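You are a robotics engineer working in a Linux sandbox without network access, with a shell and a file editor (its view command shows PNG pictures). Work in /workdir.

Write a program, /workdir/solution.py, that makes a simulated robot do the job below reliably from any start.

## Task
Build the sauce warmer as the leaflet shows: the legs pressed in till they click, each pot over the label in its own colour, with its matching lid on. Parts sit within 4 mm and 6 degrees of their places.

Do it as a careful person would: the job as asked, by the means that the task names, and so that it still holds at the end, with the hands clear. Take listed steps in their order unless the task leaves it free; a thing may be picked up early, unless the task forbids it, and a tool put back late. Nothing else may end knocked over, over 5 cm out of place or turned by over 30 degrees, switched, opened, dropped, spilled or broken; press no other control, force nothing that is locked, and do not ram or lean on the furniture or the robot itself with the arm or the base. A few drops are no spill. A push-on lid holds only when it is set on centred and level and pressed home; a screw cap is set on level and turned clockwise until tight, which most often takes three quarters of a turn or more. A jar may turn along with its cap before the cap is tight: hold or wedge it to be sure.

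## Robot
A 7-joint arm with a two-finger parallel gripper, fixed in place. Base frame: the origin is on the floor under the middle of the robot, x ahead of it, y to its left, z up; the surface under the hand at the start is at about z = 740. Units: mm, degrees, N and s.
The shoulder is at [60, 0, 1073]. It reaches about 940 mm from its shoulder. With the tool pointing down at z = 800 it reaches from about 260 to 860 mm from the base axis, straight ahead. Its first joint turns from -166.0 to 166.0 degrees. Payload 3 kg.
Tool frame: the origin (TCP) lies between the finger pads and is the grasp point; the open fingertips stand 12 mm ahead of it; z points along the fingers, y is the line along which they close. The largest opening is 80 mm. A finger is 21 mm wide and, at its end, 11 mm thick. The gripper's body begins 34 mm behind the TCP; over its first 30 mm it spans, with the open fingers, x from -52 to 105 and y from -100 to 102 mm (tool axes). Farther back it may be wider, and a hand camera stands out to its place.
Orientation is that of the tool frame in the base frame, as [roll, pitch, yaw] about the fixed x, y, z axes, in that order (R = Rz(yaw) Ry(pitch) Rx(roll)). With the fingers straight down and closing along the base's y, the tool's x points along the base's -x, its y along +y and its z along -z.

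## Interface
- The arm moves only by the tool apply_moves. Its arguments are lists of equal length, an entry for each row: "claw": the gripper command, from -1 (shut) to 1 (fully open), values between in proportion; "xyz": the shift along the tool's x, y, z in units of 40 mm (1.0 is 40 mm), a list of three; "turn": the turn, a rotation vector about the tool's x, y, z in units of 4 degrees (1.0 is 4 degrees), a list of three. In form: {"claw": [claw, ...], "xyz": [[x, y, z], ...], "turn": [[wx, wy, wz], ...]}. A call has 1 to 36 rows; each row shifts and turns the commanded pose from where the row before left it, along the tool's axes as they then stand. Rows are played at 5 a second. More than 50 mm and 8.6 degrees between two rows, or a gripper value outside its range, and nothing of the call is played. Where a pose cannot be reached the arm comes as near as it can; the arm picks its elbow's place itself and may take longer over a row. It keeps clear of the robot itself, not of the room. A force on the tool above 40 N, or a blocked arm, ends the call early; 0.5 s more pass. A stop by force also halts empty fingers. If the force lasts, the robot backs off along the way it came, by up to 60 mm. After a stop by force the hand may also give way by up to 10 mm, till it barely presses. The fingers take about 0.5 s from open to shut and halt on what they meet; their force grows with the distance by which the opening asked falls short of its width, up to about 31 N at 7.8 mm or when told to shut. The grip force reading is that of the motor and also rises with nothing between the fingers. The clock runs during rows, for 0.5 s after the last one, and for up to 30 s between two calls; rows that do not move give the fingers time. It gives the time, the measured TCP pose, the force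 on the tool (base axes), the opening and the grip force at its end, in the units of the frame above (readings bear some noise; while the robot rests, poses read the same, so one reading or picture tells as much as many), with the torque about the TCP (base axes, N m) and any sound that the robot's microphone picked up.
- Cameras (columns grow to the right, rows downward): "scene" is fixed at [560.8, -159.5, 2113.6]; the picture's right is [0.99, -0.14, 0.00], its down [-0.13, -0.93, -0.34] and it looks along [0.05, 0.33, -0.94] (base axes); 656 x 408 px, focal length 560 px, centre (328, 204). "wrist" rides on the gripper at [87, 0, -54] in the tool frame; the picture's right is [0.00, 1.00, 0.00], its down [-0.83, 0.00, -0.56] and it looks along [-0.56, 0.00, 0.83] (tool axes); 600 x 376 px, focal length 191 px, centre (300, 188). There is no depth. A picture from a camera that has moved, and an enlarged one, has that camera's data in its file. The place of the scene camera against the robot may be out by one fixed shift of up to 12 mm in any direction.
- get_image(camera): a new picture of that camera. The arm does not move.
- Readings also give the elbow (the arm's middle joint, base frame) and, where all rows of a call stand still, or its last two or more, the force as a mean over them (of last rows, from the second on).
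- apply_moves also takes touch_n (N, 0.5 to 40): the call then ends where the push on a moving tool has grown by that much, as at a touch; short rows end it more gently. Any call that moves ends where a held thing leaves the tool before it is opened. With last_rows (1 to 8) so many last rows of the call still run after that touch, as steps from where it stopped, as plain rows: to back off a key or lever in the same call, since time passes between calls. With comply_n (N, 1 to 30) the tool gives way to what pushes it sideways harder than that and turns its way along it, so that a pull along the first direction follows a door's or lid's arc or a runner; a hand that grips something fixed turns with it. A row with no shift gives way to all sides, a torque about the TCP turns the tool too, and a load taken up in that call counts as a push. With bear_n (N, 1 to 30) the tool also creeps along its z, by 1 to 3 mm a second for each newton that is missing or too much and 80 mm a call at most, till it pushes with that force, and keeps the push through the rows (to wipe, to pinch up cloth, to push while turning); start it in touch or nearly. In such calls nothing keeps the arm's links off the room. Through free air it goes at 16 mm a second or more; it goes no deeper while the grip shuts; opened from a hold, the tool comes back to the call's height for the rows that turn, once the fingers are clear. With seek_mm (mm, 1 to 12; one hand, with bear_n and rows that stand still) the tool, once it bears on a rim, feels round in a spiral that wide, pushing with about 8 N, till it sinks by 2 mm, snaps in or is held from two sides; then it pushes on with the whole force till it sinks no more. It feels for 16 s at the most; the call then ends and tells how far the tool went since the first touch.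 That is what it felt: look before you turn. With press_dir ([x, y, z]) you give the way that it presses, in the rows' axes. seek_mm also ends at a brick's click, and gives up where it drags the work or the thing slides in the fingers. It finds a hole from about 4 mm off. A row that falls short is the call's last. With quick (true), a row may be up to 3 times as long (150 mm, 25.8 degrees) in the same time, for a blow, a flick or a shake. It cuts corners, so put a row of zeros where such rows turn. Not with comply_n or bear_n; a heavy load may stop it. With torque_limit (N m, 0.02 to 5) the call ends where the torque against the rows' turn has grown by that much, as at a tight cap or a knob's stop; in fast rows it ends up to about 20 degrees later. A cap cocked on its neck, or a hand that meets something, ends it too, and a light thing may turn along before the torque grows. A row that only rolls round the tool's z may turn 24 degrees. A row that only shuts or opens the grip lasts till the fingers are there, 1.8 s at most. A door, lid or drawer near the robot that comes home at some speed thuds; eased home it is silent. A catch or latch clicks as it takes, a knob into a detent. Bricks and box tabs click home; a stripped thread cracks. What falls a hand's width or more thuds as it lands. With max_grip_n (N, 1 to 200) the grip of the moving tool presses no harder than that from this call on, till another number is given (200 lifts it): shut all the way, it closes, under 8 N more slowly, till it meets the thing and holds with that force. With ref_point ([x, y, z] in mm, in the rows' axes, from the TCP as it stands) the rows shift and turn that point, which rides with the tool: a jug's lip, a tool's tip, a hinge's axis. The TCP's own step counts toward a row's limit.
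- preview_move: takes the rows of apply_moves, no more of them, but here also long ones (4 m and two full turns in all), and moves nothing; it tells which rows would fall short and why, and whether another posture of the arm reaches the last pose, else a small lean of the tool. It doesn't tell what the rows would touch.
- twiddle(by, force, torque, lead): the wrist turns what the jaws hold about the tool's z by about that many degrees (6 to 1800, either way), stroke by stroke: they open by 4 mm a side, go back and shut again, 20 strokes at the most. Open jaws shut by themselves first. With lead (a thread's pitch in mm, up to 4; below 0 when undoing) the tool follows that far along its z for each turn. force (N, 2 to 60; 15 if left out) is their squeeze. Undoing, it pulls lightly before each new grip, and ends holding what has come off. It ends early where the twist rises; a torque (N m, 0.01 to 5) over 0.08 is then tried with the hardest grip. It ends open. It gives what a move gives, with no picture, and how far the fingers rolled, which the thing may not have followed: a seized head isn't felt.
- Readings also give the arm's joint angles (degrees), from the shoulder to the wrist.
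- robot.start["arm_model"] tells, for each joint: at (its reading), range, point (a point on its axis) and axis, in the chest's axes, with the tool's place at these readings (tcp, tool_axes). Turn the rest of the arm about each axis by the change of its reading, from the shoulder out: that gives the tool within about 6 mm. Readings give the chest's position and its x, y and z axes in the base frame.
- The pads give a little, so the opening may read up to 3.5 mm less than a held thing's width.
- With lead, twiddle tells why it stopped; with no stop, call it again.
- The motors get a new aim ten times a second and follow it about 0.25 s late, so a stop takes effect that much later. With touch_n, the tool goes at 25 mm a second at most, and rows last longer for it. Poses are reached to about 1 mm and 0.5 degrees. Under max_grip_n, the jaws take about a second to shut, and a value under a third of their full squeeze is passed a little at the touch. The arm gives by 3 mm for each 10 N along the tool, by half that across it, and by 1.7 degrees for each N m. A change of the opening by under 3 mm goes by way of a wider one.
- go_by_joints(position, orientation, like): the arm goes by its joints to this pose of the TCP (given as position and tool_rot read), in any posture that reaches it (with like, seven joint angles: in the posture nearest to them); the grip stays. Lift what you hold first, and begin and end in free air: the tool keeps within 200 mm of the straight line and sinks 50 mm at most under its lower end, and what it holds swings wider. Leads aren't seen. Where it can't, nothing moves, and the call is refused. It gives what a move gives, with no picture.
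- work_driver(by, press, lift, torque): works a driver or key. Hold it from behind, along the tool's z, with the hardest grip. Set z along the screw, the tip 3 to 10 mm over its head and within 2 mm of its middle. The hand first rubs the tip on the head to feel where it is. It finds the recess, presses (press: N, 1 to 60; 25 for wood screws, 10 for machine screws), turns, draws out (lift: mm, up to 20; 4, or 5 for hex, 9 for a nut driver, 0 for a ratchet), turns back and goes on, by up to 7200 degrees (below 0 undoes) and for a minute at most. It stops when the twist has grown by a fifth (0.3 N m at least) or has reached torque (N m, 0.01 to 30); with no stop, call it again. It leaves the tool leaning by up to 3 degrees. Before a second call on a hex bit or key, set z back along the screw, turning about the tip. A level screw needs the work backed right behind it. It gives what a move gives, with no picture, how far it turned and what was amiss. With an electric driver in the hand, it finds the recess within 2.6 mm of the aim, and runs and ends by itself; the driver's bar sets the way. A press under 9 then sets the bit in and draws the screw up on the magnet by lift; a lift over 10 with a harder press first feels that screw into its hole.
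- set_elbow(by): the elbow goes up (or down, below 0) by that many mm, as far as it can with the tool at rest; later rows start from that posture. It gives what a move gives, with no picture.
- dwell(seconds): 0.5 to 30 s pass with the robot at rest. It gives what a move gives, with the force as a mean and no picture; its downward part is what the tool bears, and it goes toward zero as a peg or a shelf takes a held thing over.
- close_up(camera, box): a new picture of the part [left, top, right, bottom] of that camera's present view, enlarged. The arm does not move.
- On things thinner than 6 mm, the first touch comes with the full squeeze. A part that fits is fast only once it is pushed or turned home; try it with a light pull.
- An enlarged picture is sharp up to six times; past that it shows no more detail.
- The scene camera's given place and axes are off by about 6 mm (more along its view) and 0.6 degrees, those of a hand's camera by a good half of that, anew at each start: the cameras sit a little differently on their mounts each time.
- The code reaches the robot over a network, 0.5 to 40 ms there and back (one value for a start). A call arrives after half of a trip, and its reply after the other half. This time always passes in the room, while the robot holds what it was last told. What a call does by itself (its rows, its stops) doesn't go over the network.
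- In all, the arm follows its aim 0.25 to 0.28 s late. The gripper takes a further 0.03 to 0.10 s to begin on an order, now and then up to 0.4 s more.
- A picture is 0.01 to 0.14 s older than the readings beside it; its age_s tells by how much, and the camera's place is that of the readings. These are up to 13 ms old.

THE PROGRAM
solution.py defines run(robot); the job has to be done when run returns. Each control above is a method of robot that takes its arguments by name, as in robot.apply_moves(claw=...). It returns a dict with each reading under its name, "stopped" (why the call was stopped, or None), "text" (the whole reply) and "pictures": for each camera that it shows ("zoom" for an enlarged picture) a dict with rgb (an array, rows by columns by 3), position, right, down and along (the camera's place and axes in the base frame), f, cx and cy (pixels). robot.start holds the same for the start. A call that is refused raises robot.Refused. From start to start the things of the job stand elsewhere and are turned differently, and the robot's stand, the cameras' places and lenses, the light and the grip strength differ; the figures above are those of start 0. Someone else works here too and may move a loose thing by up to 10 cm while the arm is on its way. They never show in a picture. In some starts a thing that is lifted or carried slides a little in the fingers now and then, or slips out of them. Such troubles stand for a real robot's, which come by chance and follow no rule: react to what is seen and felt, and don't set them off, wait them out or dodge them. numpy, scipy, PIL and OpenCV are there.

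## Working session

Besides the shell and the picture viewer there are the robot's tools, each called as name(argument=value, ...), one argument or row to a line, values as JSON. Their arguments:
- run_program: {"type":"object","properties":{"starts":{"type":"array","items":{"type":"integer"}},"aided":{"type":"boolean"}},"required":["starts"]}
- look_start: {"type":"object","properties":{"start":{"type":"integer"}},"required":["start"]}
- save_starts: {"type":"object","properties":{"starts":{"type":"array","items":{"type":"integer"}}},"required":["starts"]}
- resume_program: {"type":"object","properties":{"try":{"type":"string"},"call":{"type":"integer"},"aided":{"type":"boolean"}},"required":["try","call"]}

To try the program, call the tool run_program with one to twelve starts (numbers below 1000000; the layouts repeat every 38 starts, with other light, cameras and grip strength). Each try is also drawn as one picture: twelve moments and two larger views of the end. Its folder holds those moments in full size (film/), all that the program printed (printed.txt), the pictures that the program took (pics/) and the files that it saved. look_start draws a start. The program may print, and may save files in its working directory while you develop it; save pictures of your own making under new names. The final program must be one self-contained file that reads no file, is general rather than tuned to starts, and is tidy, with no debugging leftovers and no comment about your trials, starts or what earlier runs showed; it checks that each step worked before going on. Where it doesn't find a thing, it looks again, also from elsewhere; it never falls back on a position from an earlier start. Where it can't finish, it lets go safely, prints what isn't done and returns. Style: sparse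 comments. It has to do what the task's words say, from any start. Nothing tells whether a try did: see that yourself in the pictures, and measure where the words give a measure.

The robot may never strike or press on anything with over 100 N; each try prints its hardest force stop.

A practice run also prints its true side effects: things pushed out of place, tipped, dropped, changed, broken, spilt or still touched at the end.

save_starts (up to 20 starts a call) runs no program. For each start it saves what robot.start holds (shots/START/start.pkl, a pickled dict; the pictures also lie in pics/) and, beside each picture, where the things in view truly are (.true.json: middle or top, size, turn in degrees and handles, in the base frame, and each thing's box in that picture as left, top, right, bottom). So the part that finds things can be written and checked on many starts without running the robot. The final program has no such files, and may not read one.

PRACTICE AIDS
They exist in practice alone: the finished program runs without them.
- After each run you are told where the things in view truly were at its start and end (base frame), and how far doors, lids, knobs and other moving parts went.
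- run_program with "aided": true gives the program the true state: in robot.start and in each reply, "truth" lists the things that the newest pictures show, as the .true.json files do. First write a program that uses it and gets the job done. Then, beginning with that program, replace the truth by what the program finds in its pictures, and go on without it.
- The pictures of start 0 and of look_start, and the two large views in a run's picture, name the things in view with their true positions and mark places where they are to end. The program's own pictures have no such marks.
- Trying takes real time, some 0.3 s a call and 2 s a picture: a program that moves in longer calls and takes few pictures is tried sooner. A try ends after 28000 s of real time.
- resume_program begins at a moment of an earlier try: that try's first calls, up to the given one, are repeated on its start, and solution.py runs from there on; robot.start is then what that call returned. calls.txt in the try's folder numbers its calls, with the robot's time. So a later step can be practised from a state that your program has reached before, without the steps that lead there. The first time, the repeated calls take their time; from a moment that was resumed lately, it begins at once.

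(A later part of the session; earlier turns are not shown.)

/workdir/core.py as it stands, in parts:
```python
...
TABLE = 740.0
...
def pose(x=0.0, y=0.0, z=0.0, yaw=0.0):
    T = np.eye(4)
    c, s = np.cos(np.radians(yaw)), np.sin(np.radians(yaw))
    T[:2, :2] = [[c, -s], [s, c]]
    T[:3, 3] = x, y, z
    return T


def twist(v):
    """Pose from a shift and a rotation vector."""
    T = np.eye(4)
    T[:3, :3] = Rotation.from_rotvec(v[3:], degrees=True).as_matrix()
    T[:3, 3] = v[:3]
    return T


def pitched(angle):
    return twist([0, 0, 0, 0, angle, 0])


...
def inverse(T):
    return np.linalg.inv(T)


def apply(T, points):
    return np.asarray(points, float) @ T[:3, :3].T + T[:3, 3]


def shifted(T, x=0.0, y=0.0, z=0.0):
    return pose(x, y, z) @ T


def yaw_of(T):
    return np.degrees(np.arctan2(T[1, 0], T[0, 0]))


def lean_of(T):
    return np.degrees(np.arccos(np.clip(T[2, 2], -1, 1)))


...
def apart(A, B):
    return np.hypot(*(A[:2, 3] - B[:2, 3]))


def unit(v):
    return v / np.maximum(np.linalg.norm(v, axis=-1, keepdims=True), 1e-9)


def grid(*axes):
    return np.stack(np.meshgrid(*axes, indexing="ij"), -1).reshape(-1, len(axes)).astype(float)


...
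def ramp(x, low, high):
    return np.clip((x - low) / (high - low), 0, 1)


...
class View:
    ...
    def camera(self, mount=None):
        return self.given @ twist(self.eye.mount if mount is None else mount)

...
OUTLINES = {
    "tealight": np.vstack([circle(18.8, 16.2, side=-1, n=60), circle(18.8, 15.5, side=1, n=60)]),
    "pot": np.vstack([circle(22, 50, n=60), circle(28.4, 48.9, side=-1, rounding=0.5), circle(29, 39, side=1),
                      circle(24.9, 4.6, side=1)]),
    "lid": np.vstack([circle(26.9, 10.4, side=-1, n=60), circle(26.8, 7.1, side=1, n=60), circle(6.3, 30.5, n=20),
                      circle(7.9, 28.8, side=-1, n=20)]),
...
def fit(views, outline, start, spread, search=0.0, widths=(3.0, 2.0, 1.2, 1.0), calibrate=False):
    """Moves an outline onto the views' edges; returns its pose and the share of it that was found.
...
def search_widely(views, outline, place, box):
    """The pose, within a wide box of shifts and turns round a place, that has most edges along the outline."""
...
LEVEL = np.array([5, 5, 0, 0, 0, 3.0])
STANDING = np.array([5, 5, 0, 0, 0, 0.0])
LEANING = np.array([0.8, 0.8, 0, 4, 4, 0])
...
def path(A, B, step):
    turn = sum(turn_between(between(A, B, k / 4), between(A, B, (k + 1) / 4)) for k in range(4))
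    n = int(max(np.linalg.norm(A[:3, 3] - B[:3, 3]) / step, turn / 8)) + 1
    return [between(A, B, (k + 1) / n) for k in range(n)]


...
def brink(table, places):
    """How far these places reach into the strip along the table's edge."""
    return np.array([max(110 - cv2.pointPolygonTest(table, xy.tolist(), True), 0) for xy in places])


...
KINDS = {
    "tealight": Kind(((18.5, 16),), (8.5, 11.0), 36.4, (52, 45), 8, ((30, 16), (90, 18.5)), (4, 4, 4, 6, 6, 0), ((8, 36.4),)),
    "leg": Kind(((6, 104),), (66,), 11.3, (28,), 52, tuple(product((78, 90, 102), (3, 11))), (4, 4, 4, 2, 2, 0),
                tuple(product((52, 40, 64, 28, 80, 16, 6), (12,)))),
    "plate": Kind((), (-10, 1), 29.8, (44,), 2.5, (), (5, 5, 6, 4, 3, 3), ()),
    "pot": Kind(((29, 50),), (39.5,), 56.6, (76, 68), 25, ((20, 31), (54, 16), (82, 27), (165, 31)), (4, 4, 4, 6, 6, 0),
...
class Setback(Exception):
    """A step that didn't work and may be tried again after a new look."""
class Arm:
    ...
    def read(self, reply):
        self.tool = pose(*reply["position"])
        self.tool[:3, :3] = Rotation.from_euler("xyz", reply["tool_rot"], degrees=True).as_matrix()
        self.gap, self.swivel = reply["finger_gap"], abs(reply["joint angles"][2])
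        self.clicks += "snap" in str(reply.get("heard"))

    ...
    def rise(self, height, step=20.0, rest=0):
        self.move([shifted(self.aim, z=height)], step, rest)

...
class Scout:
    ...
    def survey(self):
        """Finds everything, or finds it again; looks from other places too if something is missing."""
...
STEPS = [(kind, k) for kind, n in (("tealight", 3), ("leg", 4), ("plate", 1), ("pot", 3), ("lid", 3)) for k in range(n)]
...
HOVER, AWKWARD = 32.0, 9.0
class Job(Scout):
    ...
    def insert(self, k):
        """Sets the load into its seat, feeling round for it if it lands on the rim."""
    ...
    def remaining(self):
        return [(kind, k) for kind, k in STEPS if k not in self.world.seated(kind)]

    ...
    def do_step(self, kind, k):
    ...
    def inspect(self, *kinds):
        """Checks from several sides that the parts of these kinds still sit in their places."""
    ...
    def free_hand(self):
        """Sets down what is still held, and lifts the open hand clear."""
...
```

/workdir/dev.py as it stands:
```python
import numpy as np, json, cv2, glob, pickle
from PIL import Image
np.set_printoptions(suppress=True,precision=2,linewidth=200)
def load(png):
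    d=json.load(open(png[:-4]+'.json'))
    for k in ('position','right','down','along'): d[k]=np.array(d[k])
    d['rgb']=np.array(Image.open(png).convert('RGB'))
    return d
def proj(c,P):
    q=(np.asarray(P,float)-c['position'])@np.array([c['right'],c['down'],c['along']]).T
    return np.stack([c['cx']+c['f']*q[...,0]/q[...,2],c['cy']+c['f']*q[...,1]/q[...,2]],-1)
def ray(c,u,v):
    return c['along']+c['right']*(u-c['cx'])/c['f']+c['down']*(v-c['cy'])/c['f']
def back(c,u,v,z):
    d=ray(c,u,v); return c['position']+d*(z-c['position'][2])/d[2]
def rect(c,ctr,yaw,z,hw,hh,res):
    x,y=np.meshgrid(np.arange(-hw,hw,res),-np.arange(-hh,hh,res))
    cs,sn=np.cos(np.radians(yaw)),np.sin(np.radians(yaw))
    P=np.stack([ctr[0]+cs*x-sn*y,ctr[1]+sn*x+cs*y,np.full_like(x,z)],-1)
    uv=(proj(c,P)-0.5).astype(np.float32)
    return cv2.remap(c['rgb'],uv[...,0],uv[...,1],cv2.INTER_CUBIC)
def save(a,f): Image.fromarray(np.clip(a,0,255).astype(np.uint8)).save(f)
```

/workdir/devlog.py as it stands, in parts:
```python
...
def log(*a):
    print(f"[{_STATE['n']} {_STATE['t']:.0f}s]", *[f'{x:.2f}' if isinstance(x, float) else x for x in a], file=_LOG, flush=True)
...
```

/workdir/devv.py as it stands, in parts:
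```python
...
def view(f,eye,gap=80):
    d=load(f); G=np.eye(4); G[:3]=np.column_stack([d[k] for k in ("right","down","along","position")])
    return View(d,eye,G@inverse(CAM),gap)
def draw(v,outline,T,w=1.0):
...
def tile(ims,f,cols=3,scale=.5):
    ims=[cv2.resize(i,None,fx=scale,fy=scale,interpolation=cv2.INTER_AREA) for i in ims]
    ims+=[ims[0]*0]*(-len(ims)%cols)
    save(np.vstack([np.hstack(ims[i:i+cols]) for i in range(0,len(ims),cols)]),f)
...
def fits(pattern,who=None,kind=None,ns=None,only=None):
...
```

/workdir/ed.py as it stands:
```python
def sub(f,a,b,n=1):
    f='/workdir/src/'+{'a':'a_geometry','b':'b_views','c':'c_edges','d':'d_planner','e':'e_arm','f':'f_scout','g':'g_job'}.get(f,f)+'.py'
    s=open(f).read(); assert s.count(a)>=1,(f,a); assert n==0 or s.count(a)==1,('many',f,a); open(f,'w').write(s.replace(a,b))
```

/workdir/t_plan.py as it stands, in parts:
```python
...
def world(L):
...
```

```bash
cd /workdir; python3 - <<'E'
import pickle,numpy as np
from core import *
np.set_printoptions(suppress=True,precision=0,linewidth=200)
C=pickle.load(open('runs/053_start239/calls.pkl','rb'))
prev=None
for n,name,kw,r in C:
    if name=='apply_moves' and 247<=n<=250:
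        T=pose(*prev['position']); T[:3,:3]=Rotation.from_euler('xyz',prev['tool_rot'],degrees=True).as_matrix()
        print(n,r['t'],r['finger_gap'],r['grip_force'])
        for x,w in zip(kw['xyz'],kw['turn']):
            T=T@twist(np.r_[np.array(x)*40,np.array(w)*4]); print('    ',T[:3,3],round(yaw_of(T)))
    if r.get('position'): prev=r
E
python3 - <<'E'
import json
for n in (262,269):
    import glob
    f=glob.glob(f'/workdir/runs/052_start239/pics/{n}_*.json')[0]
    print(f,json.load(open(f)))
E
```

```text
247 330.9 56.8 41.3
     [803.  78. 790.] -174
     [803.  78. 790.] -174
     [803.  78. 790.] -174
248 332.2 56.8 41.0
     [803.  78. 802.] -175
     [803.  78. 814.] -175
     [803.  78. 825.] -175
     [803.  78. 825.] -175
249 338.0 56.8 41.6
     [781.  98. 826.] -172
     [769. 107. 836.] -171
     [758. 117. 846.] -169
     [736. 136. 846.] -167
     [714. 155. 846.] -164
     [692. 174. 861.] -162
     [670. 193. 861.] -159
     [648. 212. 861.] -157
     [626. 231. 861.] -154
     [614. 240. 843.] -153
     [603. 250. 826.] -152
     [581. 269. 826.] -149
     [559. 288. 825.] -147
     [537. 307. 825.] -144
     [515. 326. 835.] -142
     [504. 335. 853.] -141
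     [493. 345. 870.] -139
     [482. 354. 893.] -138
     [471. 364. 915.] -137
     [448. 383. 915.] -134
     [426. 402. 915.] -132
     [404. 421. 927.] -129
     [382. 440. 926.] -127
     [382. 440. 926.] -127
     [382. 440. 926.] -127
250 338.7 56.8 40.7
     [383. 440. 924.] -127
/workdir/runs/052_start239/pics/262_zoom.json {'position': [713.7, 69.6, 844.2], 'right': [-0.0885, 0.9961, 0.0004], 'down': [0.8219, 0.0728, 0.565], 'along': [0.5628, 0.0503, -0.8252], 'f': 418.1, 'cx': 319.7, 'cy': 63.4, 'age_s': 0.094}
/workdir/runs/052_start239/pics/269_wrist.json {'position': [138.8, 343.2, 1142.6], 'right': [-0.9744, 0.2248, -0.0016], 'down': [0.185, 0.8056, 0.5628], 'along': [0.1278, 0.548, -0.8266], 'f': 191.3, 'cx': 300.0, 'cy': 188.0, 'age_s': 0.074}
```

```bash
cd /workdir; cat > t_pics.py <<'E'
import sys,glob,json,os
d=sys.argv[1]; a,b=int(sys.argv[2]),int(sys.argv[3]); out=[]
for f in sorted(glob.glob(f'runs/{d}/pics/*.json')):
    n=os.path.basename(f)[:-5]
    if a<=int(n[:3])<=b:
        j=json.load(open(f)); out.append(n[:5]+':%d,%d,%d'%tuple(j['position']))
print(' '.join(out))
E
python3 t_pics.py 052_start234 120 330; cat mont.py
```

```text
120_w:-32,544,1143 124_w:300,476,1143 127_w:382,405,1143 131_w:561,195,1144 133_z:244,334,883 139_z:244,336,813 145_z:181,473,867 147_w:181,473,867 154_z:180,472,899 158_z:570,401,883 165_z:570,405,813 172_z:282,509,867 173_w:282,509,867 181_z:280,510,899 184_z:18,623,948 193_z:109,373,926 194_w:109,373,926 202_z:108,372,950 205_z:-21,587,949 215_z:82,432,925 216_w:82,432,925 223_z:81,430,949 225_z:60,660,949 234_z:290,513,925 235_w:290,513,925 243_z:290,516,949 245_z:105,699,951 247_z:104,703,951 253_w:25,351,1144 255_w:233,307,1146 257_w:378,152,1143 260_w:517,327,1143 263_w:336,491,1143 265_w:102,561,1143 268_z:107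,698,949 270_z:105,701,949 272_z:105,704,950 277_w:25,349,1144 279_w:234,307,1143 281_w:379,152,1143 285_w:517,327,1144 288_w:336,490,1143 291_w:103,559,1143 293_z:11,470,1001 295_z:90,400,1001 298_z:178,458,1001 300_z:262,585,1002 303_z:308,490,1001 305_z:411,511,1002 308_z:-105,633,923 310_z:-13,581,922 312_z:61,655,922 315_w:-32,543,1144 318_w:298,474,1146 321_w:380,402,1144 323_w:560,192,1144 326_z:107,696,951
import sys
from PIL import Image, ImageDraw
def mont(files,out,cols=2,scale=1.0,label=True):
    ims=[Image.open(f).convert('RGB') for f in files]
    ims=[i.resize((int(i.width*scale),int(i.height*scale)),Image.LANCZOS) for i in ims]
    w=max(i.width for i in ims);h=max(i.height for i in ims)
    rows=(len(ims)+cols-1)//cols
    M=Image.new('RGB',(w*cols,h*rows))
    for k,i in enumerate(ims):
        if label: ImageDraw.Draw(i).text((3,3),'/'.join(files[k].split('/')[-3:]),fill=(255,255,0))
        M.paste(i,((k%cols)*w,(k//cols)*h))
    M.save(out)
if __name__=='__main__':
    mont(sys.argv[4:],sys.argv[1],int(sys.argv[2]),float(sys.argv[3]))
```

```bash
cd /workdir; P=runs/052_start234/pics; python3 mont.py tmp/m.png 3 0.6 $P/225_zoom.png $P/245_zoom.png $P/247_zoom.png $P/268_zoom.png $P/270_zoom.png $P/272_zoom.png $P/326_zoom.png $P/265_wrist.png $P/308_zoom.png; python3 t_pics.py 052_start234 325 350
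```

```text
326_z:107,696,951 336_z:267,563,921 337_w:267,563,921 343_z:264,565,949 345_z:119,552,1030 347_z:185,471,1029 349_z:282,512,1029
```

View /workdir/tmp/m.png

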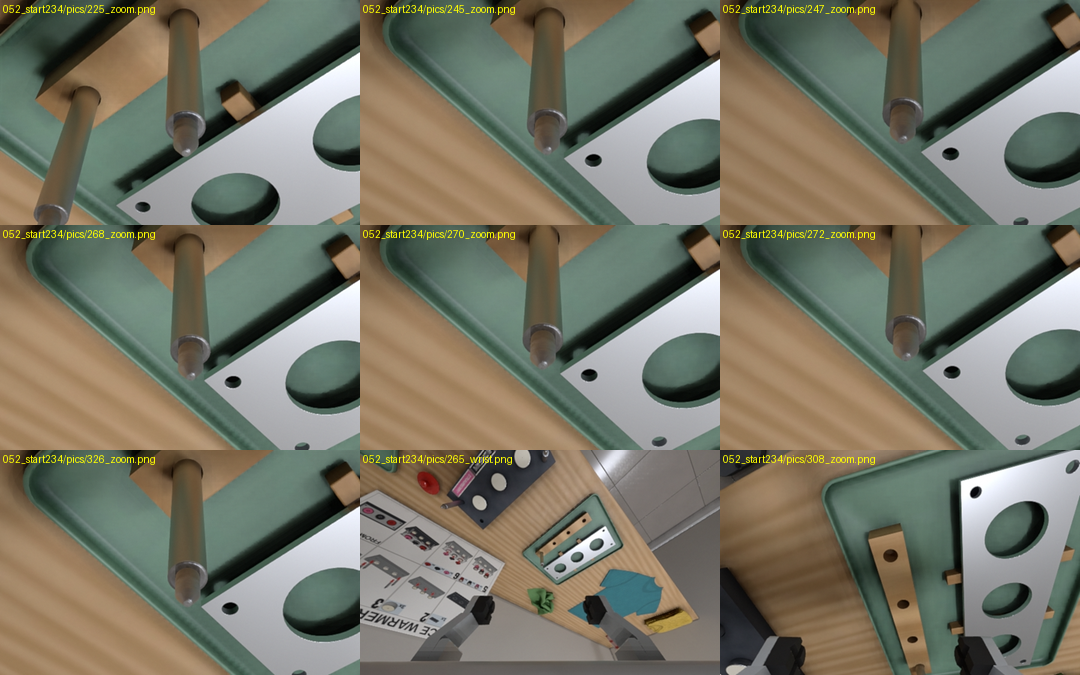

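```bash
cd /workdir; grep -E "pin leg|legs \[|grip leg|rack" runs/053_start234/log.txt | cut -c1-130; echo; grep -h "pin leg" runs/05[03]_*/log.txt | awk '$7+0>0 || 1 {print $5}' | sort -n | head -20 | tr '\n' ' '; cat devv.py | head -60; cat t_show.py
```

```text
[28 38s] rack 0.73 0.75 [  -0.01 -108.82]
[28 38s] legs [0.65 3.   0.69 2.   0.76 1.   0.77 0.  ]
[87 113s] grip leg 0.04 tilt -0.00 [626.89   1.47] 28
[89 116s] pin leg 0.76 [ 14.94 710.49 748.  ] [ 0.41 -1.67] 37.18
[105 137s] pin leg 0.83 [122.33 459.98 748.  ] [0.46 0.43] 82.18
[105 137s] grip leg 0.02 tilt -0.00 [595.65   0.68] 28
[107 139s] pin leg 0.81 [-32.92 674.52 748.  ] [ 0.36 -1.38] 37.18
[121 158s] pin leg 0.87 [ 85.74 517.31 748.  ] [0.18 0.03] 87.18
[121 158s] grip leg 0.03 tilt -0.00 [661.64   2.64] 28
[123 160s] pin leg 0.78 [ 63.22 746.4  748.  ] [ 0.9  -2.02] 37.18
[137 179s] pin leg 0.70 [332.   592.03 748.  ] [-0.13  0.2 ] 62.18
[137 179s] grip leg 1.00 tilt -0.00 [699.43  -0.84] 28
[139 182s] pin leg 0.75 [110.98 782.8  748.  ] [ 0.85 -1.89] 37.18
[156 203s] pin leg 0.78 [295.76 649.38 748.  ] [-0.05 -0.17] 72.18

0.70 0.71 0.73 0.74 0.75 0.75 0.75 0.76 0.76 0.76 0.77 0.77 0.77 0.77 0.78 0.78 0.78 0.78 0.78 0.79 from dev import load,save,np,glob,json
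import core
from core import *
CAM=np.eye(4); CAM[:3]=np.column_stack([[0,1,0],[-.8290,0,-.5592],[-.5592,0,.8290],[87,0,-54]])
def view(f,eye,gap=80):
    d=load(f); G=np.eye(4); G[:3]=np.column_stack([d[k] for k in ("right","down","along","position")])
    return View(d,eye,G@inverse(CAM),gap)
def draw(v,outline,T,w=1.0):
    im=np.clip(v.raw,0,255).astype(np.uint8).copy(); S=2
    im=cv2.resize(im,None,fx=S,fy=S,interpolation=cv2.INTER_CUBIC)
    s=Scan(v,outline,T,w)
    if len(s.points):
        o,wt=s.edges()
        fo=facing(outline,apply(inverse(T),v.camera()[:3,3])); rd=np.array([fo[np.flatnonzero((fo[:,:3]==p).all(1))][:,11].max() for p in s.points])
        for uv,oo,ww in zip(s.uv+s.across*(rd/(s.across**2).sum(1))[:,None],o,wt):
            cv2.circle(im,tuple(((uv*S-.5)*8).astype(int)),10,(0,255,0) if ww>.5 and abs(oo)<.5 else (255,255,0) if ww>0.05 and abs(oo)<.5 else (255,0,0),-1,cv2.LINE_AA,3)
    return im
def tile(ims,f,cols=3,scale=.5):
    ims=[cv2.resize(i,None,fx=scale,fy=scale,interpolation=cv2.INTER_AREA) for i in ims]
    ims+=[ims[0]*0]*(-len(ims)%cols)
    save(np.vstack([np.hstack(ims[i:i+cols]) for i in range(0,len(ims),cols)]),f)
import pickle
def fits(pattern,who=None,kind=None,ns=None,only=None):
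    for d in sorted(glob.glob(pattern)):
        try: F=pickle.load(open(d+'/fits.pkl','rb'))
        except FileNotFoundError: continue
        files=[f for f in sorted(glob.glob(d+'/pics/*.png'),key=lambda f:int(f.split('/')[-1].split('_')[0])) if not f.split('/')[-1].startswith('000_') and 'scene' not in f]
        for f in F:
            if only and not only(f) or who and f["who"]!=who or kind and f['kind']!=kind or ns and f['n'] not in ns: continue
            eye=Eye(); eye.mount,eye.gain=f['mount'],f['gain']
            f['V']=[View(load(files[i]),eye,t,g) for i,t,g in f['views']]; f['run']=d; f['files']=[files[i] for i,t,g in f['views']]
            yield f
from devv import *
import sys
ims=[]
for spec in sys.argv[1:]:
    d,ns=spec.split(':'); ns=[int(n) for n in ns.split(',')]
    for f in fits('runs/'+d,ns=ns):
        if f['n'] in ns and len(f['V'])==1:
            print(d,f['n'],f['who'],f['name'],round(f['out'][1],2)); ims.append(draw(f['V'][0],f['outline'],f['out'][0]))
tile(ims,'tmp/h.png',3 if len(ims)>4 else 2,.42 if len(ims)>4 else .6)
```

```bash
cd /workdir; cat > t_pin2.py <<'E'
from devv import *
np.set_printoptions(suppress=True,precision=2,linewidth=200)
F=[f for f in fits('runs/053_start234',only=lambda f:f['who']=='pin_down' and f['n']==139)]
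f=F[0]; eye=f['V'][0].eye; print(f['files'],f['V'][0].camera()[:3,3],f['start'][:3,3],f['out'][0][:3,3])
ims=[]
for n in (245,247,268,270,272,326):
    v=view(f'runs/052_start234/pics/{n}_zoom.png',eye,28)
    T0=f['start'].copy(); print(n,'tcp',v.tool[:3,3])
    for d in ((0,0),(0,2),(1,-2),(0,5)):
        T,fo=fit([v],OUTLINES['leg'],shifted(T0,*d),STANDING,8)
        T2,fo2=fit([v],OUTLINES['leg'],shifted(T0,*d),LEANING,1.5)
        print('   ',d,T[:2,3],round(fo,2),' lean',apply(T2,(0,0,78))[:2],round(lean_of(T2),1),round(fo2,2))
    T,fo=fit([v],OUTLINES['leg'],T0,STANDING,8); ims.append(draw(v,OUTLINES['leg'],T))
tile(ims,'tmp/h.png',3,.36)
E
python3 t_pin2.py
```

```text
['runs/053_start234/pics/165_zoom.png'] [103.48 699.39 948.71] [110.13 784.69 748.  ] [110.98 782.8  748.  ]
245 tcp [109.62 786.23 898.12]
    (0, 0) [111.15 788.22] 0.43  lean [110.28 793.04] 6.2 0.37
    (0, 2) [111.52 786.81] 0.33  lean [110.21 793.36] 5.0 0.35
    (1, -2) [110.99 782.63] 0.72  lean [111.69 789.93] 5.5 0.45
    (0, 5) [111.03 794.31] 0.31  lean [110.1  793.91] 3.2 0.38
247 tcp [109.   790.23 897.22]
    (0, 0) [111.12 794.11] 0.31  lean [111.52 791.75] 5.3 0.3
    (0, 2) [111.15 793.83] 0.34  lean [111.12 792.55] 4.3 0.29
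    (1, -2) [110.95 782.66] 0.72  lean [111.52 791.43] 6.6 0.34
    (0, 5) [111.17 794.11] 0.31  lean [110.46 794.95] 3.8 0.4
268 tcp [112.85 785.11 896.19]
    (0, 0) [111.07 782.55] 0.73  lean [109.72 793.33] 6.4 0.28
    (0, 2) [110.9  793.61] 0.35  lean [109.86 794.26] 5.6 0.34
    (1, -2) [111.07 782.54] 0.73  lean [111.4  790.75] 6.0 0.37
    (0, 5) [110.82 794.13] 0.35  lean [110.33 793.31] 2.7 0.29
270 tcp [110.73 788.69 896.05]
    (0, 0) [112.22 791.3 ] 0.39  lean [109.84 794.44] 7.3 0.38
    (0, 2) [111.04 793.53] 0.37  lean [110.91 792.64] 4.3 0.34
    (1, -2) [110.93 782.7 ] 0.72  lean [111.88 789.67] 5.3 0.4
    (0, 5) [110.98 794.24] 0.34  lean [110.87 793.13] 2.4 0.32
272 tcp [111.45 791.91 896.79]
    (0, 0) [112.5  793.42] 0.37  lean [112.18 791.92] 5.6 0.36
    (0, 2) [112.47 793.59] 0.36  lean [112.21 792.25] 4.3 0.37
    (1, -2) [110.89 782.84] 0.68  lean [112.17 791.65] 6.7 0.37
    (0, 5) [112.48 793.55] 0.36  lean [111.34 794.59] 3.5 0.36
326 tcp [111.83 783.89 898.12]
    (0, 0) [110.79 782.72] 0.78  lean [110.39 792.46] 5.7 0.27
    (0, 2) [110.94 785.37] 0.51  lean [109.77 793.57] 5.1 0.31
    (1, -2) [110.79 782.72] 0.78  lean [111.09 791.05] 6.3 0.38
    (0, 5) [110.56 797.53] 0.29  lean [109.83 793.9 ] 3.2 0.31
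```

View /workdir/tmp/h.png

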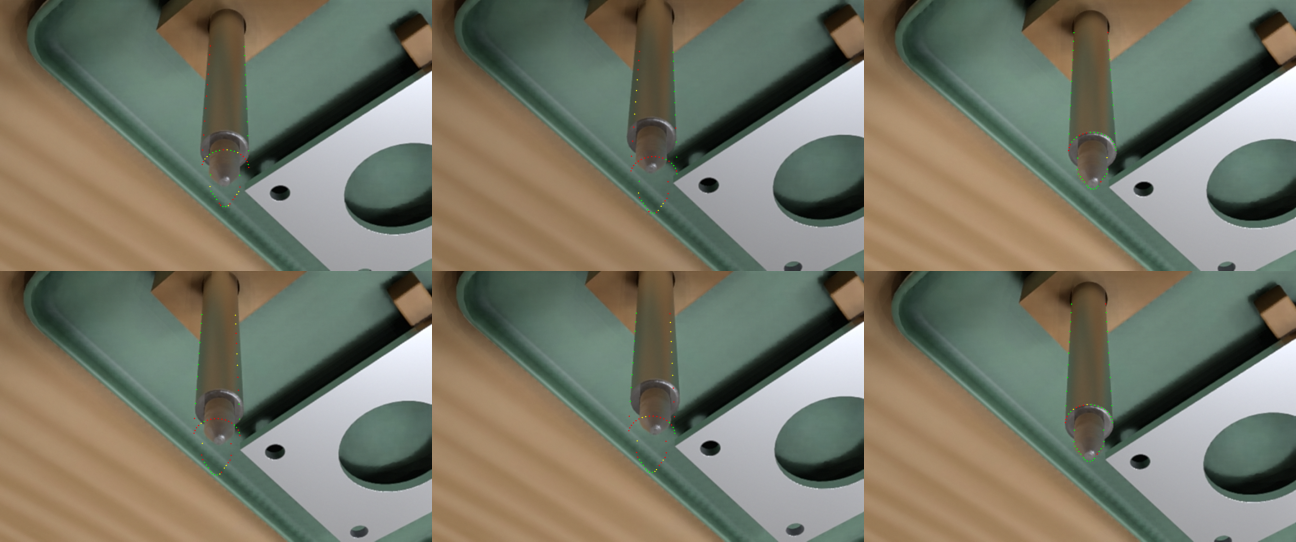

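```bash
cd /workdir; cat > t_pin3.py <<'E'
from devv import *
import collections,time
rng=np.random.default_rng(1)
R=collections.defaultdict(list)
def old(v,kind,T0,search):
    o=OUTLINES[kind]; T,f=fit([v],o,T0,LEVEL if kind=='plate' else STANDING,search)
    if kind=='leg' and f<.6: T,f=max((T,f),fit([v],o,T0,LEANING,1.5),key=lambda f:f[1])
    return T,f
def new(v,kind,T0,search,first):
    o=OUTLINES[kind]; sp=LEVEL if kind=='plate' else STANDING
    if first[1]>=.6: return first
    return max([first]+[fit([v],o,shifted(T0,*d),sp,search/4) for d in grid(*[(-search/2,0,search/2)]*2)],key=lambda f:f[1])
for f in fits('runs/05[03]_*',only=lambda f:f['who']=='pin_down' and f['out'][1]>.5 and f['args'][-1]==8):
    v=f['V'][0]; ref=f['out'][0]; k=f['kind']
    for _ in range(4 if k=='leg' else 2):
        a=rng.uniform(0,7); r=rng.uniform(1,6); T0=shifted(ref,r*np.cos(a),r*np.sin(a))
        A=old(v,k,T0,8); t=time.time(); B=new(v,k,T0,8,A); t=time.time()-t
        e=lambda T:np.linalg.norm((apply(T,(0,0,78*(k=='leg')))-apply(ref,(0,0,78*(k=='leg'))))[:2])
        R[k].append((e(A[0]),A[1],e(B[0]),B[1],t))
for k,r in R.items():
    r=np.array(r); print(k,len(r),'old wrong',(r[:,0]>1.2).sum(),'accepted wrong',((r[:,0]>1.2)&(r[:,1]>.4)).sum(),'new wrong',(r[:,2]>1.2).sum(),'min found',r[:,3].min().round(2),'t',r[:,4].max().round(2))
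E
OMP_NUM_THREADS=1 python3 t_pin3.py
```

```text
tealight 78 old wrong 0 accepted wrong 0 new wrong 0 min found 0.72 t 0.0
leg 192 old wrong 15 accepted wrong 4 new wrong 0 min found 0.75 t 0.07
plate 24 old wrong 0 accepted wrong 0 new wrong 0 min found 0.92 t 0.0
pot 74 old wrong 0 accepted wrong 0 new wrong 0 min found 0.83 t 0.0
lid 78 old wrong 0 accepted wrong 0 new wrong 0 min found 0.74 t 0.0
```

```bash
cd /workdir; python3 - <<'E'
from ed import sub
sub('f','''            T, found = max((T, found), fit([view], outline, part.T, LEANING, 1.5), key=lambda f: f[1])
''','''            tries = [(shifted(part.T, *d), STANDING, search / 4) for d in grid(*[(-search / 2, 0, search / 2)] * 2)]
            fits = [fit([view], outline, *way) for way in tries + [(part.T, LEANING, 1.5)]]
            T, found = max([(T, found)] + fits, key=lambda f: f[1])
''')
E
python3 t_pics.py 052_start233 215 400
```

```text
217_w:382,148,1143 220_w:522,323,1143 223_w:345,487,1142 226_w:114,561,1142 229_z:-43,733,920 231_z:41,672,922 233_z:124,738,921 237_z:21,755,952 239_z:100,686,952 241_z:187,746,952 245_z:-105,682,922 247_z:-15,629,921 249_z:60,702,921 253_z:160,551,1019 255_z:219,464,1019 257_z:319,497,1018 259_z:161,551,1028 263_z:220,464,1027 265_z:320,497,1027 267_z:-52,843,1010 272_w:33,352,1143 275_w:240,306,1143 277_w:384,151,1142 280_w:527,323,1140 283_w:345,490,1143 285_w:111,562,1143 288_z:-106,682,922 290_z:-15,629,921 293_z:60,703,921 297_z:163,550,1018 300_z:220,463,1018 302_z:320,497,1018 304_z:162,550,1027 307_z:221,464,1028 310_z:320,497,1027 312_z:-69,841,1009 317_w:34,351,1143 319_w:240,305,1144 321_w:386,149,1144 324_w:527,322,1140 328_w:347,487,1142 330_w:113,561,1142 332_z:-41,731,921 334_z:44,671,921 336_z:125,737,920 340_z:162,551,1026 343_z:221,462,1028 346_z:320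,497,1026 349_z:52,660,955 355_z:52,660,828 360_z:158,511,941 361_w:158,511,941 366_z:160,512,1025 369_z:564,397,913 373_z:564,397,845 380_z:212,517,982 381_w:212,517,982 388_z:213,516,982 390_z:325,533,945 393_z:325,535,877 399_z:223,489,1014 400_w:223,489,1014
```

```bash
cd /workdir; P=runs/052_start233/pics; python3 mont.py tmp/m.png 3 0.6 $P/231_zoom.png $P/239_zoom.png $P/247_zoom.png $P/267_zoom.png $P/290_zoom.png $P/312_zoom.png $P/334_zoom.png $P/349_zoom.png $P/355_zoom.png
```

```text
(no output)
```

View /workdir/tmp/m.png

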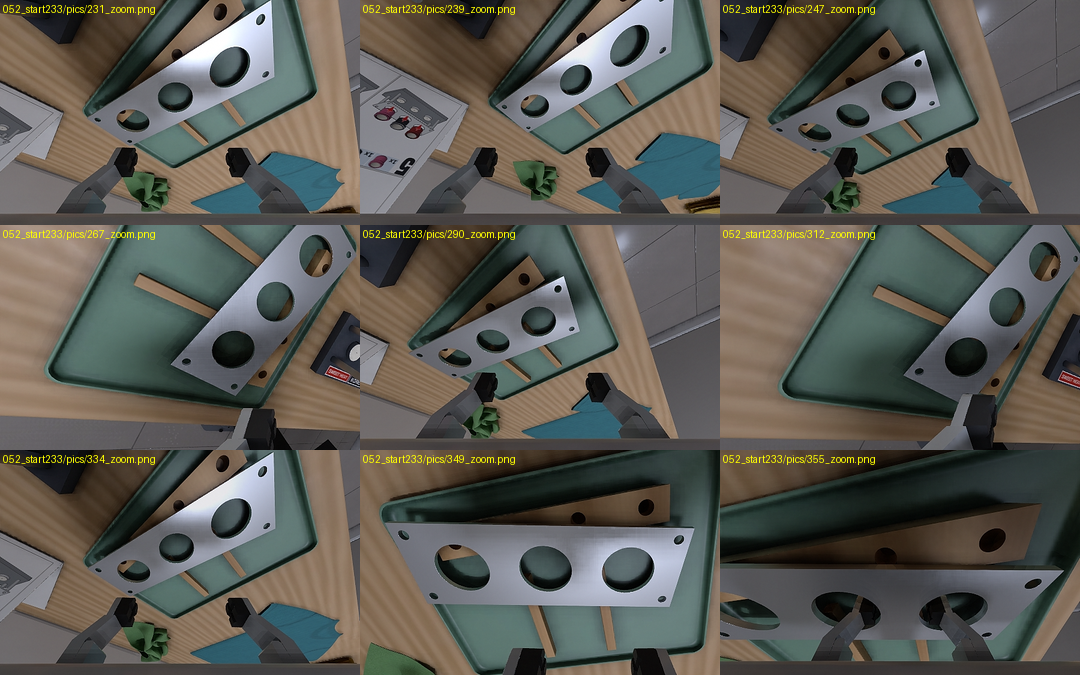

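```bash
cd /workdir; cat > t_pl4.py <<'E'
from devv import *
import time
np.set_printoptions(suppress=True,precision=1,linewidth=200)
f=next(fits('runs/053_start233',only=lambda f:f['who']=='pin_down')); eye=f['V'][0].eye
ims=[]
for ns in ((229,231,233),(237,239,241),(245,247,249),(288,290,293),(332,334,336)):
    V=[view(f'runs/052_start233/pics/{n}_zoom.png',eye,80) for n in ns]
    place=np.mean([v.tool[:3,3] for v in V],0); t=time.time()
    T0=search_widely(V,OUTLINES['plate'],np.r_[place[:2],TABLE+55],(40,40,50,35,25,90))
    T,fo=fit(V,OUTLINES['plate'],T0,np.array(KINDS['plate'].doubt),5)
    print(ns,place,T0[:3,3],T[:3,3],round(yaw_of(T)),round(lean_of(T)),round(fo,2),round(time.time()-t,1))
    ims.append(draw(V[1],OUTLINES['plate'],T))
tile(ims,'tmp/h.png',3,.36)
E
OMP_NUM_THREADS=1 python3 t_pl4.py
```

```text
(229, 231, 233) [ 39.4 758.7 867.5] [  2.6 797.9 812.7] [  4.5 800.1 812.1] 88 41 0.49 3.2
(237, 239, 241) [105.1 773.  898.1] [ 49.2 750.9 763.5] [ 47.6 750.9 762.6] 32 7 0.99 3.0
(245, 247, 249) [-25.9 715.5 867.8] [-52.8 759.  808.9] [-52.2 758.  813.9] 82 40 0.56 3.2
(288, 290, 293) [-26.1 715.2 868.1] [-77.4 763.5 789.6] [-81.6 766.5 783.6] 5 43 0.6 3.0
(332, 334, 336) [ 41.1 757.4 867.3] [-10.8 799.8 803.1] [-10.4 801.1 801.7] 85 41 0.44 3.1
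```

View /workdir/tmp/h.png

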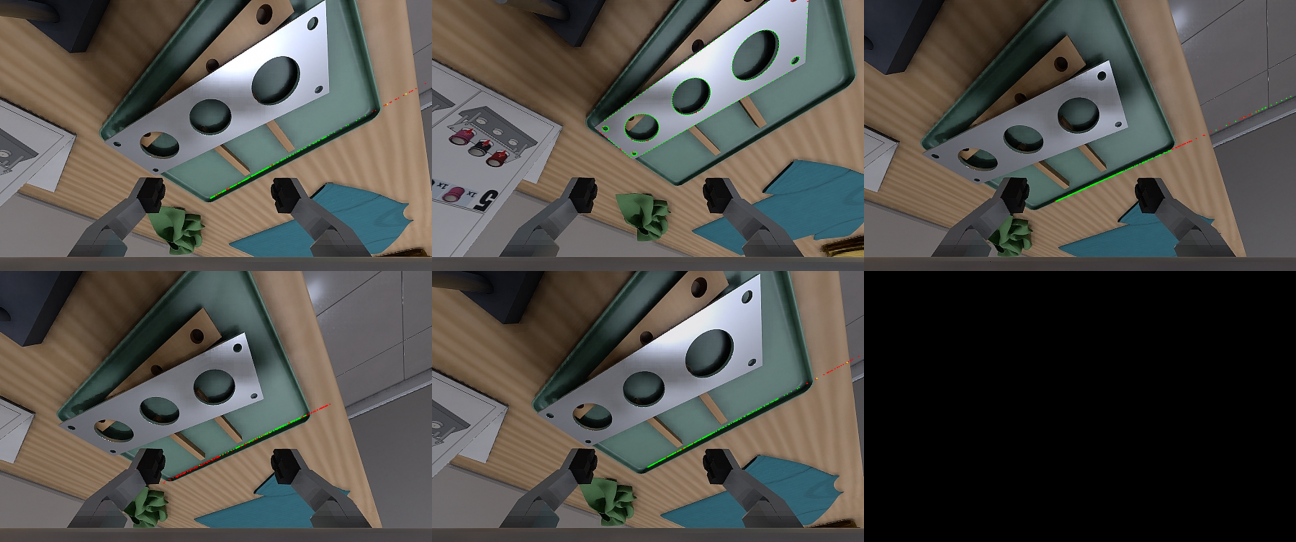

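```bash
cd /workdir; cp core.py tmp/core_old.py; python3 - <<'E'
from ed import sub
sub('c','''            votes = votes + (c * (x * x - y * y) + 2 * s * x * y).sum(1)
''','''            square_on = ramp((turns[..., 2] * unit(view.camera()[:3, 3] - place - trials[:, :3])).sum(1), 0.1, 0.6)
            votes = votes + square_on * (c * (x * x - y * y) + 2 * s * x * y).sum(1)
''')
E
python3 build.py; OMP_NUM_THREADS=1 python3 t_pl4.py; grep -l "hunt plate" runs/*/log.txt | tr '\n' ' '; cat t_pl3.py | head -40
```

```text
(229, 231, 233) [ 39.4 758.7 867.5] [ 48.  750.7 761.9] [ 47.8 751.1 762.8] 32 7 0.99 3.4
(237, 239, 241) [105.1 773.  898.1] [ 47.4 750.8 761.7] [ 47.6 750.9 762.6] 32 7 0.99 3.1
(245, 247, 249) [-25.9 715.5 867.8] [-20.7 708.5 756.1] [-21.7 707.4 760.9] 32 7 0.58 3.2
(288, 290, 293) [-26.1 715.2 868.1] [-21.  708.7 752.7] [-21.7 707.5 760.9] 32 7 0.58 3.4
(332, 334, 336) [ 41.1 757.4 867.3] [ 48.1 751.3 762.4] [ 47.8 751.1 763. ] 32 7 0.99 3.5
runs/039_start158/log.txt runs/039_start163/log.txt runs/039_start164/log.txt runs/039_start165/log.txt runs/039_start168/log.txt runs/041_start157/log.txt runs/041_start162/log.txt runs/041_start163/log.txt runs/041_start165/log.txt runs/041_start166/log.txt runs/041_start168/log.txt runs/041_start170/log.txt runs/041_start171/log.txt runs/042_start157/log.txt runs/042_start162/log.txt runs/042_start164/log.txt runs/042_start166/log.txt runs/042_start168/log.txt runs/042_start172/log.txt runs/042_start173/log.txt runs/042_start174/log.txt from devv import *
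import pickle,sys,re
np.set_printoptions(suppress=True,precision=0,linewidth=200)
for d in sorted(glob.glob('runs/039_*')+glob.glob('runs/04[12]_*')):
    C=pickle.load(open(d+'/calls.pkl','rb')); F=pickle.load(open(d+'/fits.pkl','rb'))
    files=[f for f in sorted(glob.glob(d+'/pics/*.png'),key=lambda f:int(f.split('/')[-1].split('_')[0])) if not f.split('/')[-1].startswith('000_') and 'scene' not in f]
    n0=int(re.search(r'\[(\d+) \d+s\] DROP',open(d+'/log.txt').read())[1])
    eye=Eye(); eye.mount,eye.gain=F[-1]['mount'],F[-1]['gain']
    pics=[n for n,name,kw,r in C if name in('get_image','close_up')]
    i=next(i for i,n in enumerate(pics) if n>n0)
    tr=[t for n,_,_,r in C if n0<n<=pics[i+5] for t in r.get('truth') or [] if 'plate' in t['name']][-1]
    s=Scout.__new__(Scout); s.world=w=World(); w.base=F[0]['out'][0]; s.blanks=[]
    for kind in('leg','tealight'):
        for k,p in enumerate(w.every(kind)): p.T=w.seat(kind,k); p.seat=k
    s.first_views=[view(f,eye) for f in files[:6]]; out=[]
    core.log=lambda *a: out.append((round(a[2],2),round(np.hypot(*(a[3]-tr['centre'][:2]))),a[4]-740))
    list(s.suspects(w.every('plate')[0],[view(f,eye) for f in files[i:i+6]]))
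    print(d[5:],tr['centre'][2],tr.get('tilt'),[tuple(map(float,o)) for o in out],flush=True)
```

```bash
cd /workdir; cat > t_pl5.py <<'E'
from devv import *
import sys; sys.path.insert(0,'tmp'); import core_old
np.set_printoptions(suppress=True,precision=0,linewidth=200)
n=0
for f in fits('runs/04[12]_*',only=lambda f:f['who']=='fit_fallen' and f['kind']=='plate' and len(f['views'])==3):
    V=f['V']; place=np.mean([v.tool[:3,3] for v in V],0); o=[]
    for sw in (core_old.search_widely,search_widely):
        T,fo=fit(V,OUTLINES['plate'],sw(V,OUTLINES['plate'],np.r_[place[:2],TABLE+55],(40,40,50,35,25,90)),np.array(KINDS['plate'].doubt),5)
        o.append('%.2f/%d'%(fo,lean_of(T)))
    print(f['run'][5:],f['n'],'run %.2f'%f['out'][1],*o,flush=True); n+=1
    if n>=36: break
E
OMP_NUM_THREADS=1 timeout 550 python3 t_pl5.py
```

```text
041_start157 206 run 0.85 0.85/0 0.85/0
041_start157 230 run 0.88 0.88/0 0.88/0
041_start157 256 run 0.87 0.87/0 0.87/0
041_start157 282 run 0.86 0.86/0 0.86/0
041_start162 220 run 0.94 0.94/0 0.94/0
041_start162 246 run 0.97 0.97/0 0.97/0
041_start162 272 run 0.96 0.96/0 0.96/0
041_start162 298 run 0.96 0.96/0 0.96/0
041_start163 196 run 0.87 0.87/18 0.88/18
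041_start163 244 run 0.88 0.88/17 0.88/17
041_start165 206 run 0.90 0.90/6 0.90/6
041_start166 218 run 0.33 0.37/50 0.23/30
041_start166 227 run 0.34 0.31/51 0.23/25
041_start166 236 run 0.33 0.36/50 0.22/31
041_start166 245 run 0.29 0.26/12 0.27/12
041_start166 263 run 0.34 0.32/50 0.21/27
041_start166 272 run 0.40 0.33/50 0.22/27
041_start166 279 run 0.45 0.38/50 0.22/25
041_start166 286 run 0.30 0.31/11 0.31/11
041_start166 312 run 0.29 0.34/51 0.20/31
041_start166 320 run 0.46 0.45/54 0.19/23
041_start166 326 run 0.32 0.33/51 0.22/26
041_start166 334 run 0.30 0.30/13 0.27/12
041_start166 354 run 0.33 0.45/51 0.21/32
041_start166 363 run 0.31 0.31/52 0.23/28
041_start166 372 run 0.43 0.43/51 0.22/32
041_start166 381 run 0.27 0.28/13 0.28/13
041_start166 407 run 0.36 0.45/51 0.22/28
041_start166 416 run 0.44 0.45/51 0.20/27
041_start166 425 run 0.32 0.45/51 0.21/33
041_start166 434 run 0.30 0.29/16 0.28/11
041_start166 454 run 0.36 0.33/50 0.20/31
041_start166 463 run 0.29 0.44/51 0.21/31
041_start166 471 run 0.32 0.35/51 0.22/27
041_start166 478 run 0.27 0.39/45 0.31/11
041_start166 503 run 0.44 0.31/52 0.21/32
```

```bash
cd /workdir; python3 - <<'E'
from ed import sub
sub('a','''from contextlib import suppress
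''','''from collections import Counter
from contextlib import suppress
''')
sub('g','''HOVER, AWKWARD = 32.0, 9.0
''','''HOVER, AWKWARD, PATIENCE = 32.0, 9.0, 8
''')
sub('g','''        self.grip = self.subject = None

''','''        self.grip = self.subject = None
        self.failures = Counter()

''')
sub('g','''    def colour_for(self, kind, k):''','''    def next_step(self):
        """The first open step that has something to rest on and hasn't been given up."""
        left = self.remaining()
        for kind, k in left:
            footing = {"plate": [("leg", n) for n in range(4)], "pot": [("plate", 0)], "lid": [("pot", k)]}.get(kind, [])
            if self.failures[kind, k] < PATIENCE and not any(step in left for step in footing):
                return kind, k
        return None

    def colour_for(self, kind, k):''')
sub('g','''        for _ in range(14):
            try:
                self.survey()
                while self.remaining():
                    self.do_step(*self.remaining()[0])
                self.inspect("lid")
                with suppress(Setback):
                    self.arm.rise(80)
                return True
''','''        for _ in range(3 * PATIENCE):
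            try:
                self.survey()
                while self.next_step():
                    self.do_step(*self.next_step())
                self.inspect("lid")
                with suppress(Setback):
                    self.arm.rise(80)
                return not self.remaining()
''')
sub('g','''                self.free_hand()
                part, self.subject''','''                self.failures[self.next_step()] += 1
                self.free_hand()
                part, self.subject''')
E
cat > x_slip2.py <<'E'


# lets go of parts at a random moment of a carry, to practise the recovery
_bring=Job.bring; _move=Arm.move
def _bring2(j,target,height):
    p=j.load; a=j.arm
    if not hasattr(j,'rng'): j.rng=np.random.default_rng(int(abs(j.world.base[0,3])*1000)); j.dropped=[]
    if p.kind not in DROPS or j.dropped.count(p)>=TIMES or j.subject is not p or j.rng.uniform()>DROPS[p.kind]: return _bring(j,target,height)
    j.dropped.append(p)
    def move(R,step=40.0,rest=0,**o):
        P=[T for A,B in zip([a.aim]+R,R) if not np.allclose(A,B) for T in path(A,B,step)]; N=len(P)
        n=int(j.rng.integers(0,len(P))); P=(P+[P[-1]]*3)[:n+3]
        S=[inverse(A)@B for A,B in zip([a.aim]+P,P)]; op=(j.grip.width+8)/40-1; C=[-1]*n+[op]*3
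        for i in range(0,len(S),36):
            rep=a.robot.apply_moves(claw=C[i:i+36],xyz=[(s[:3,3]/40).tolist() for s in S[i:i+36]],turn=[(Rotation.from_matrix(s[:3,:3]).as_rotvec(degrees=True)/4).tolist() for s in S[i:i+36]])
        a.read(rep); a.aim=a.tool.copy() if rep['stopped'] else P[-1]; a.claw=op
        log('DROP',p.name,n,'of',N,(P[n]@j.held)[:3,3],'tilt',lean_of(P[n]@pitched(180)),'brink',brink(j.world.table,[P[n][:2,3]])[0],'base',apart(P[n],j.world.base))
        j.failures[j.next_step()]=-1; raise Setback('dropped on purpose')
    a.move=move
    try: return _bring(j,target,height)
    finally: del a.move
Job.bring=_bring2
PATIENCE=4; DROPS={'pot':1}; TIMES=2
del STEPS[11:]
def _build(self,_b=Job.build):
    for _ in range(2):
        if _b(self): return True
        if not self.next_step(): break
    return False
Job.build=_build
E
python3 build.py devlog.py x_slip2.py; cat t_drop.py
```

```text
import re,glob,sys
for d in sorted(glob.glob(f'runs/{sys.argv[1]}*')):
    L=open(d+'/log.txt').read().splitlines(); print(d[5:])
    at=[i for i,l in enumerate(L) if '] DROP' in l]
    for i,j in zip(at,at[1:]+[len(L)]):
        name=re.search(r'DROP (.*?) \d',L[i])[1]; kind=name.split()[-1]; col=name.split()[0] if ' ' in name else ''
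        j=min([j]+[k for k in range(i,j) if f'] set {name} ' in L[k] or 'GIVEUP' in L[k]]); seg=L[i-2:j+1]
        T=[re.search(r'(\[[\d., -]+\]) yaw \S+ tilt (\d+)',l) for l in seg if 'TRUTH' in l and col in l and kind in l and ('lid' in l)==(kind=='lid')]
        S=[l.split('SETBACK ')[1][:22] for l in seg if 'SETBACK' in l][1:]
        print('  ',re.sub(r' +',' ',L[i].split('] ',1)[1])[5:],L[i].split()[0],'->',' '.join(f"{t[1].replace('.0','')}/{t[2]}" for t in T[:3]),S,'GIVEUP' if 'GIVEUP' in seg[-1] else '')
```

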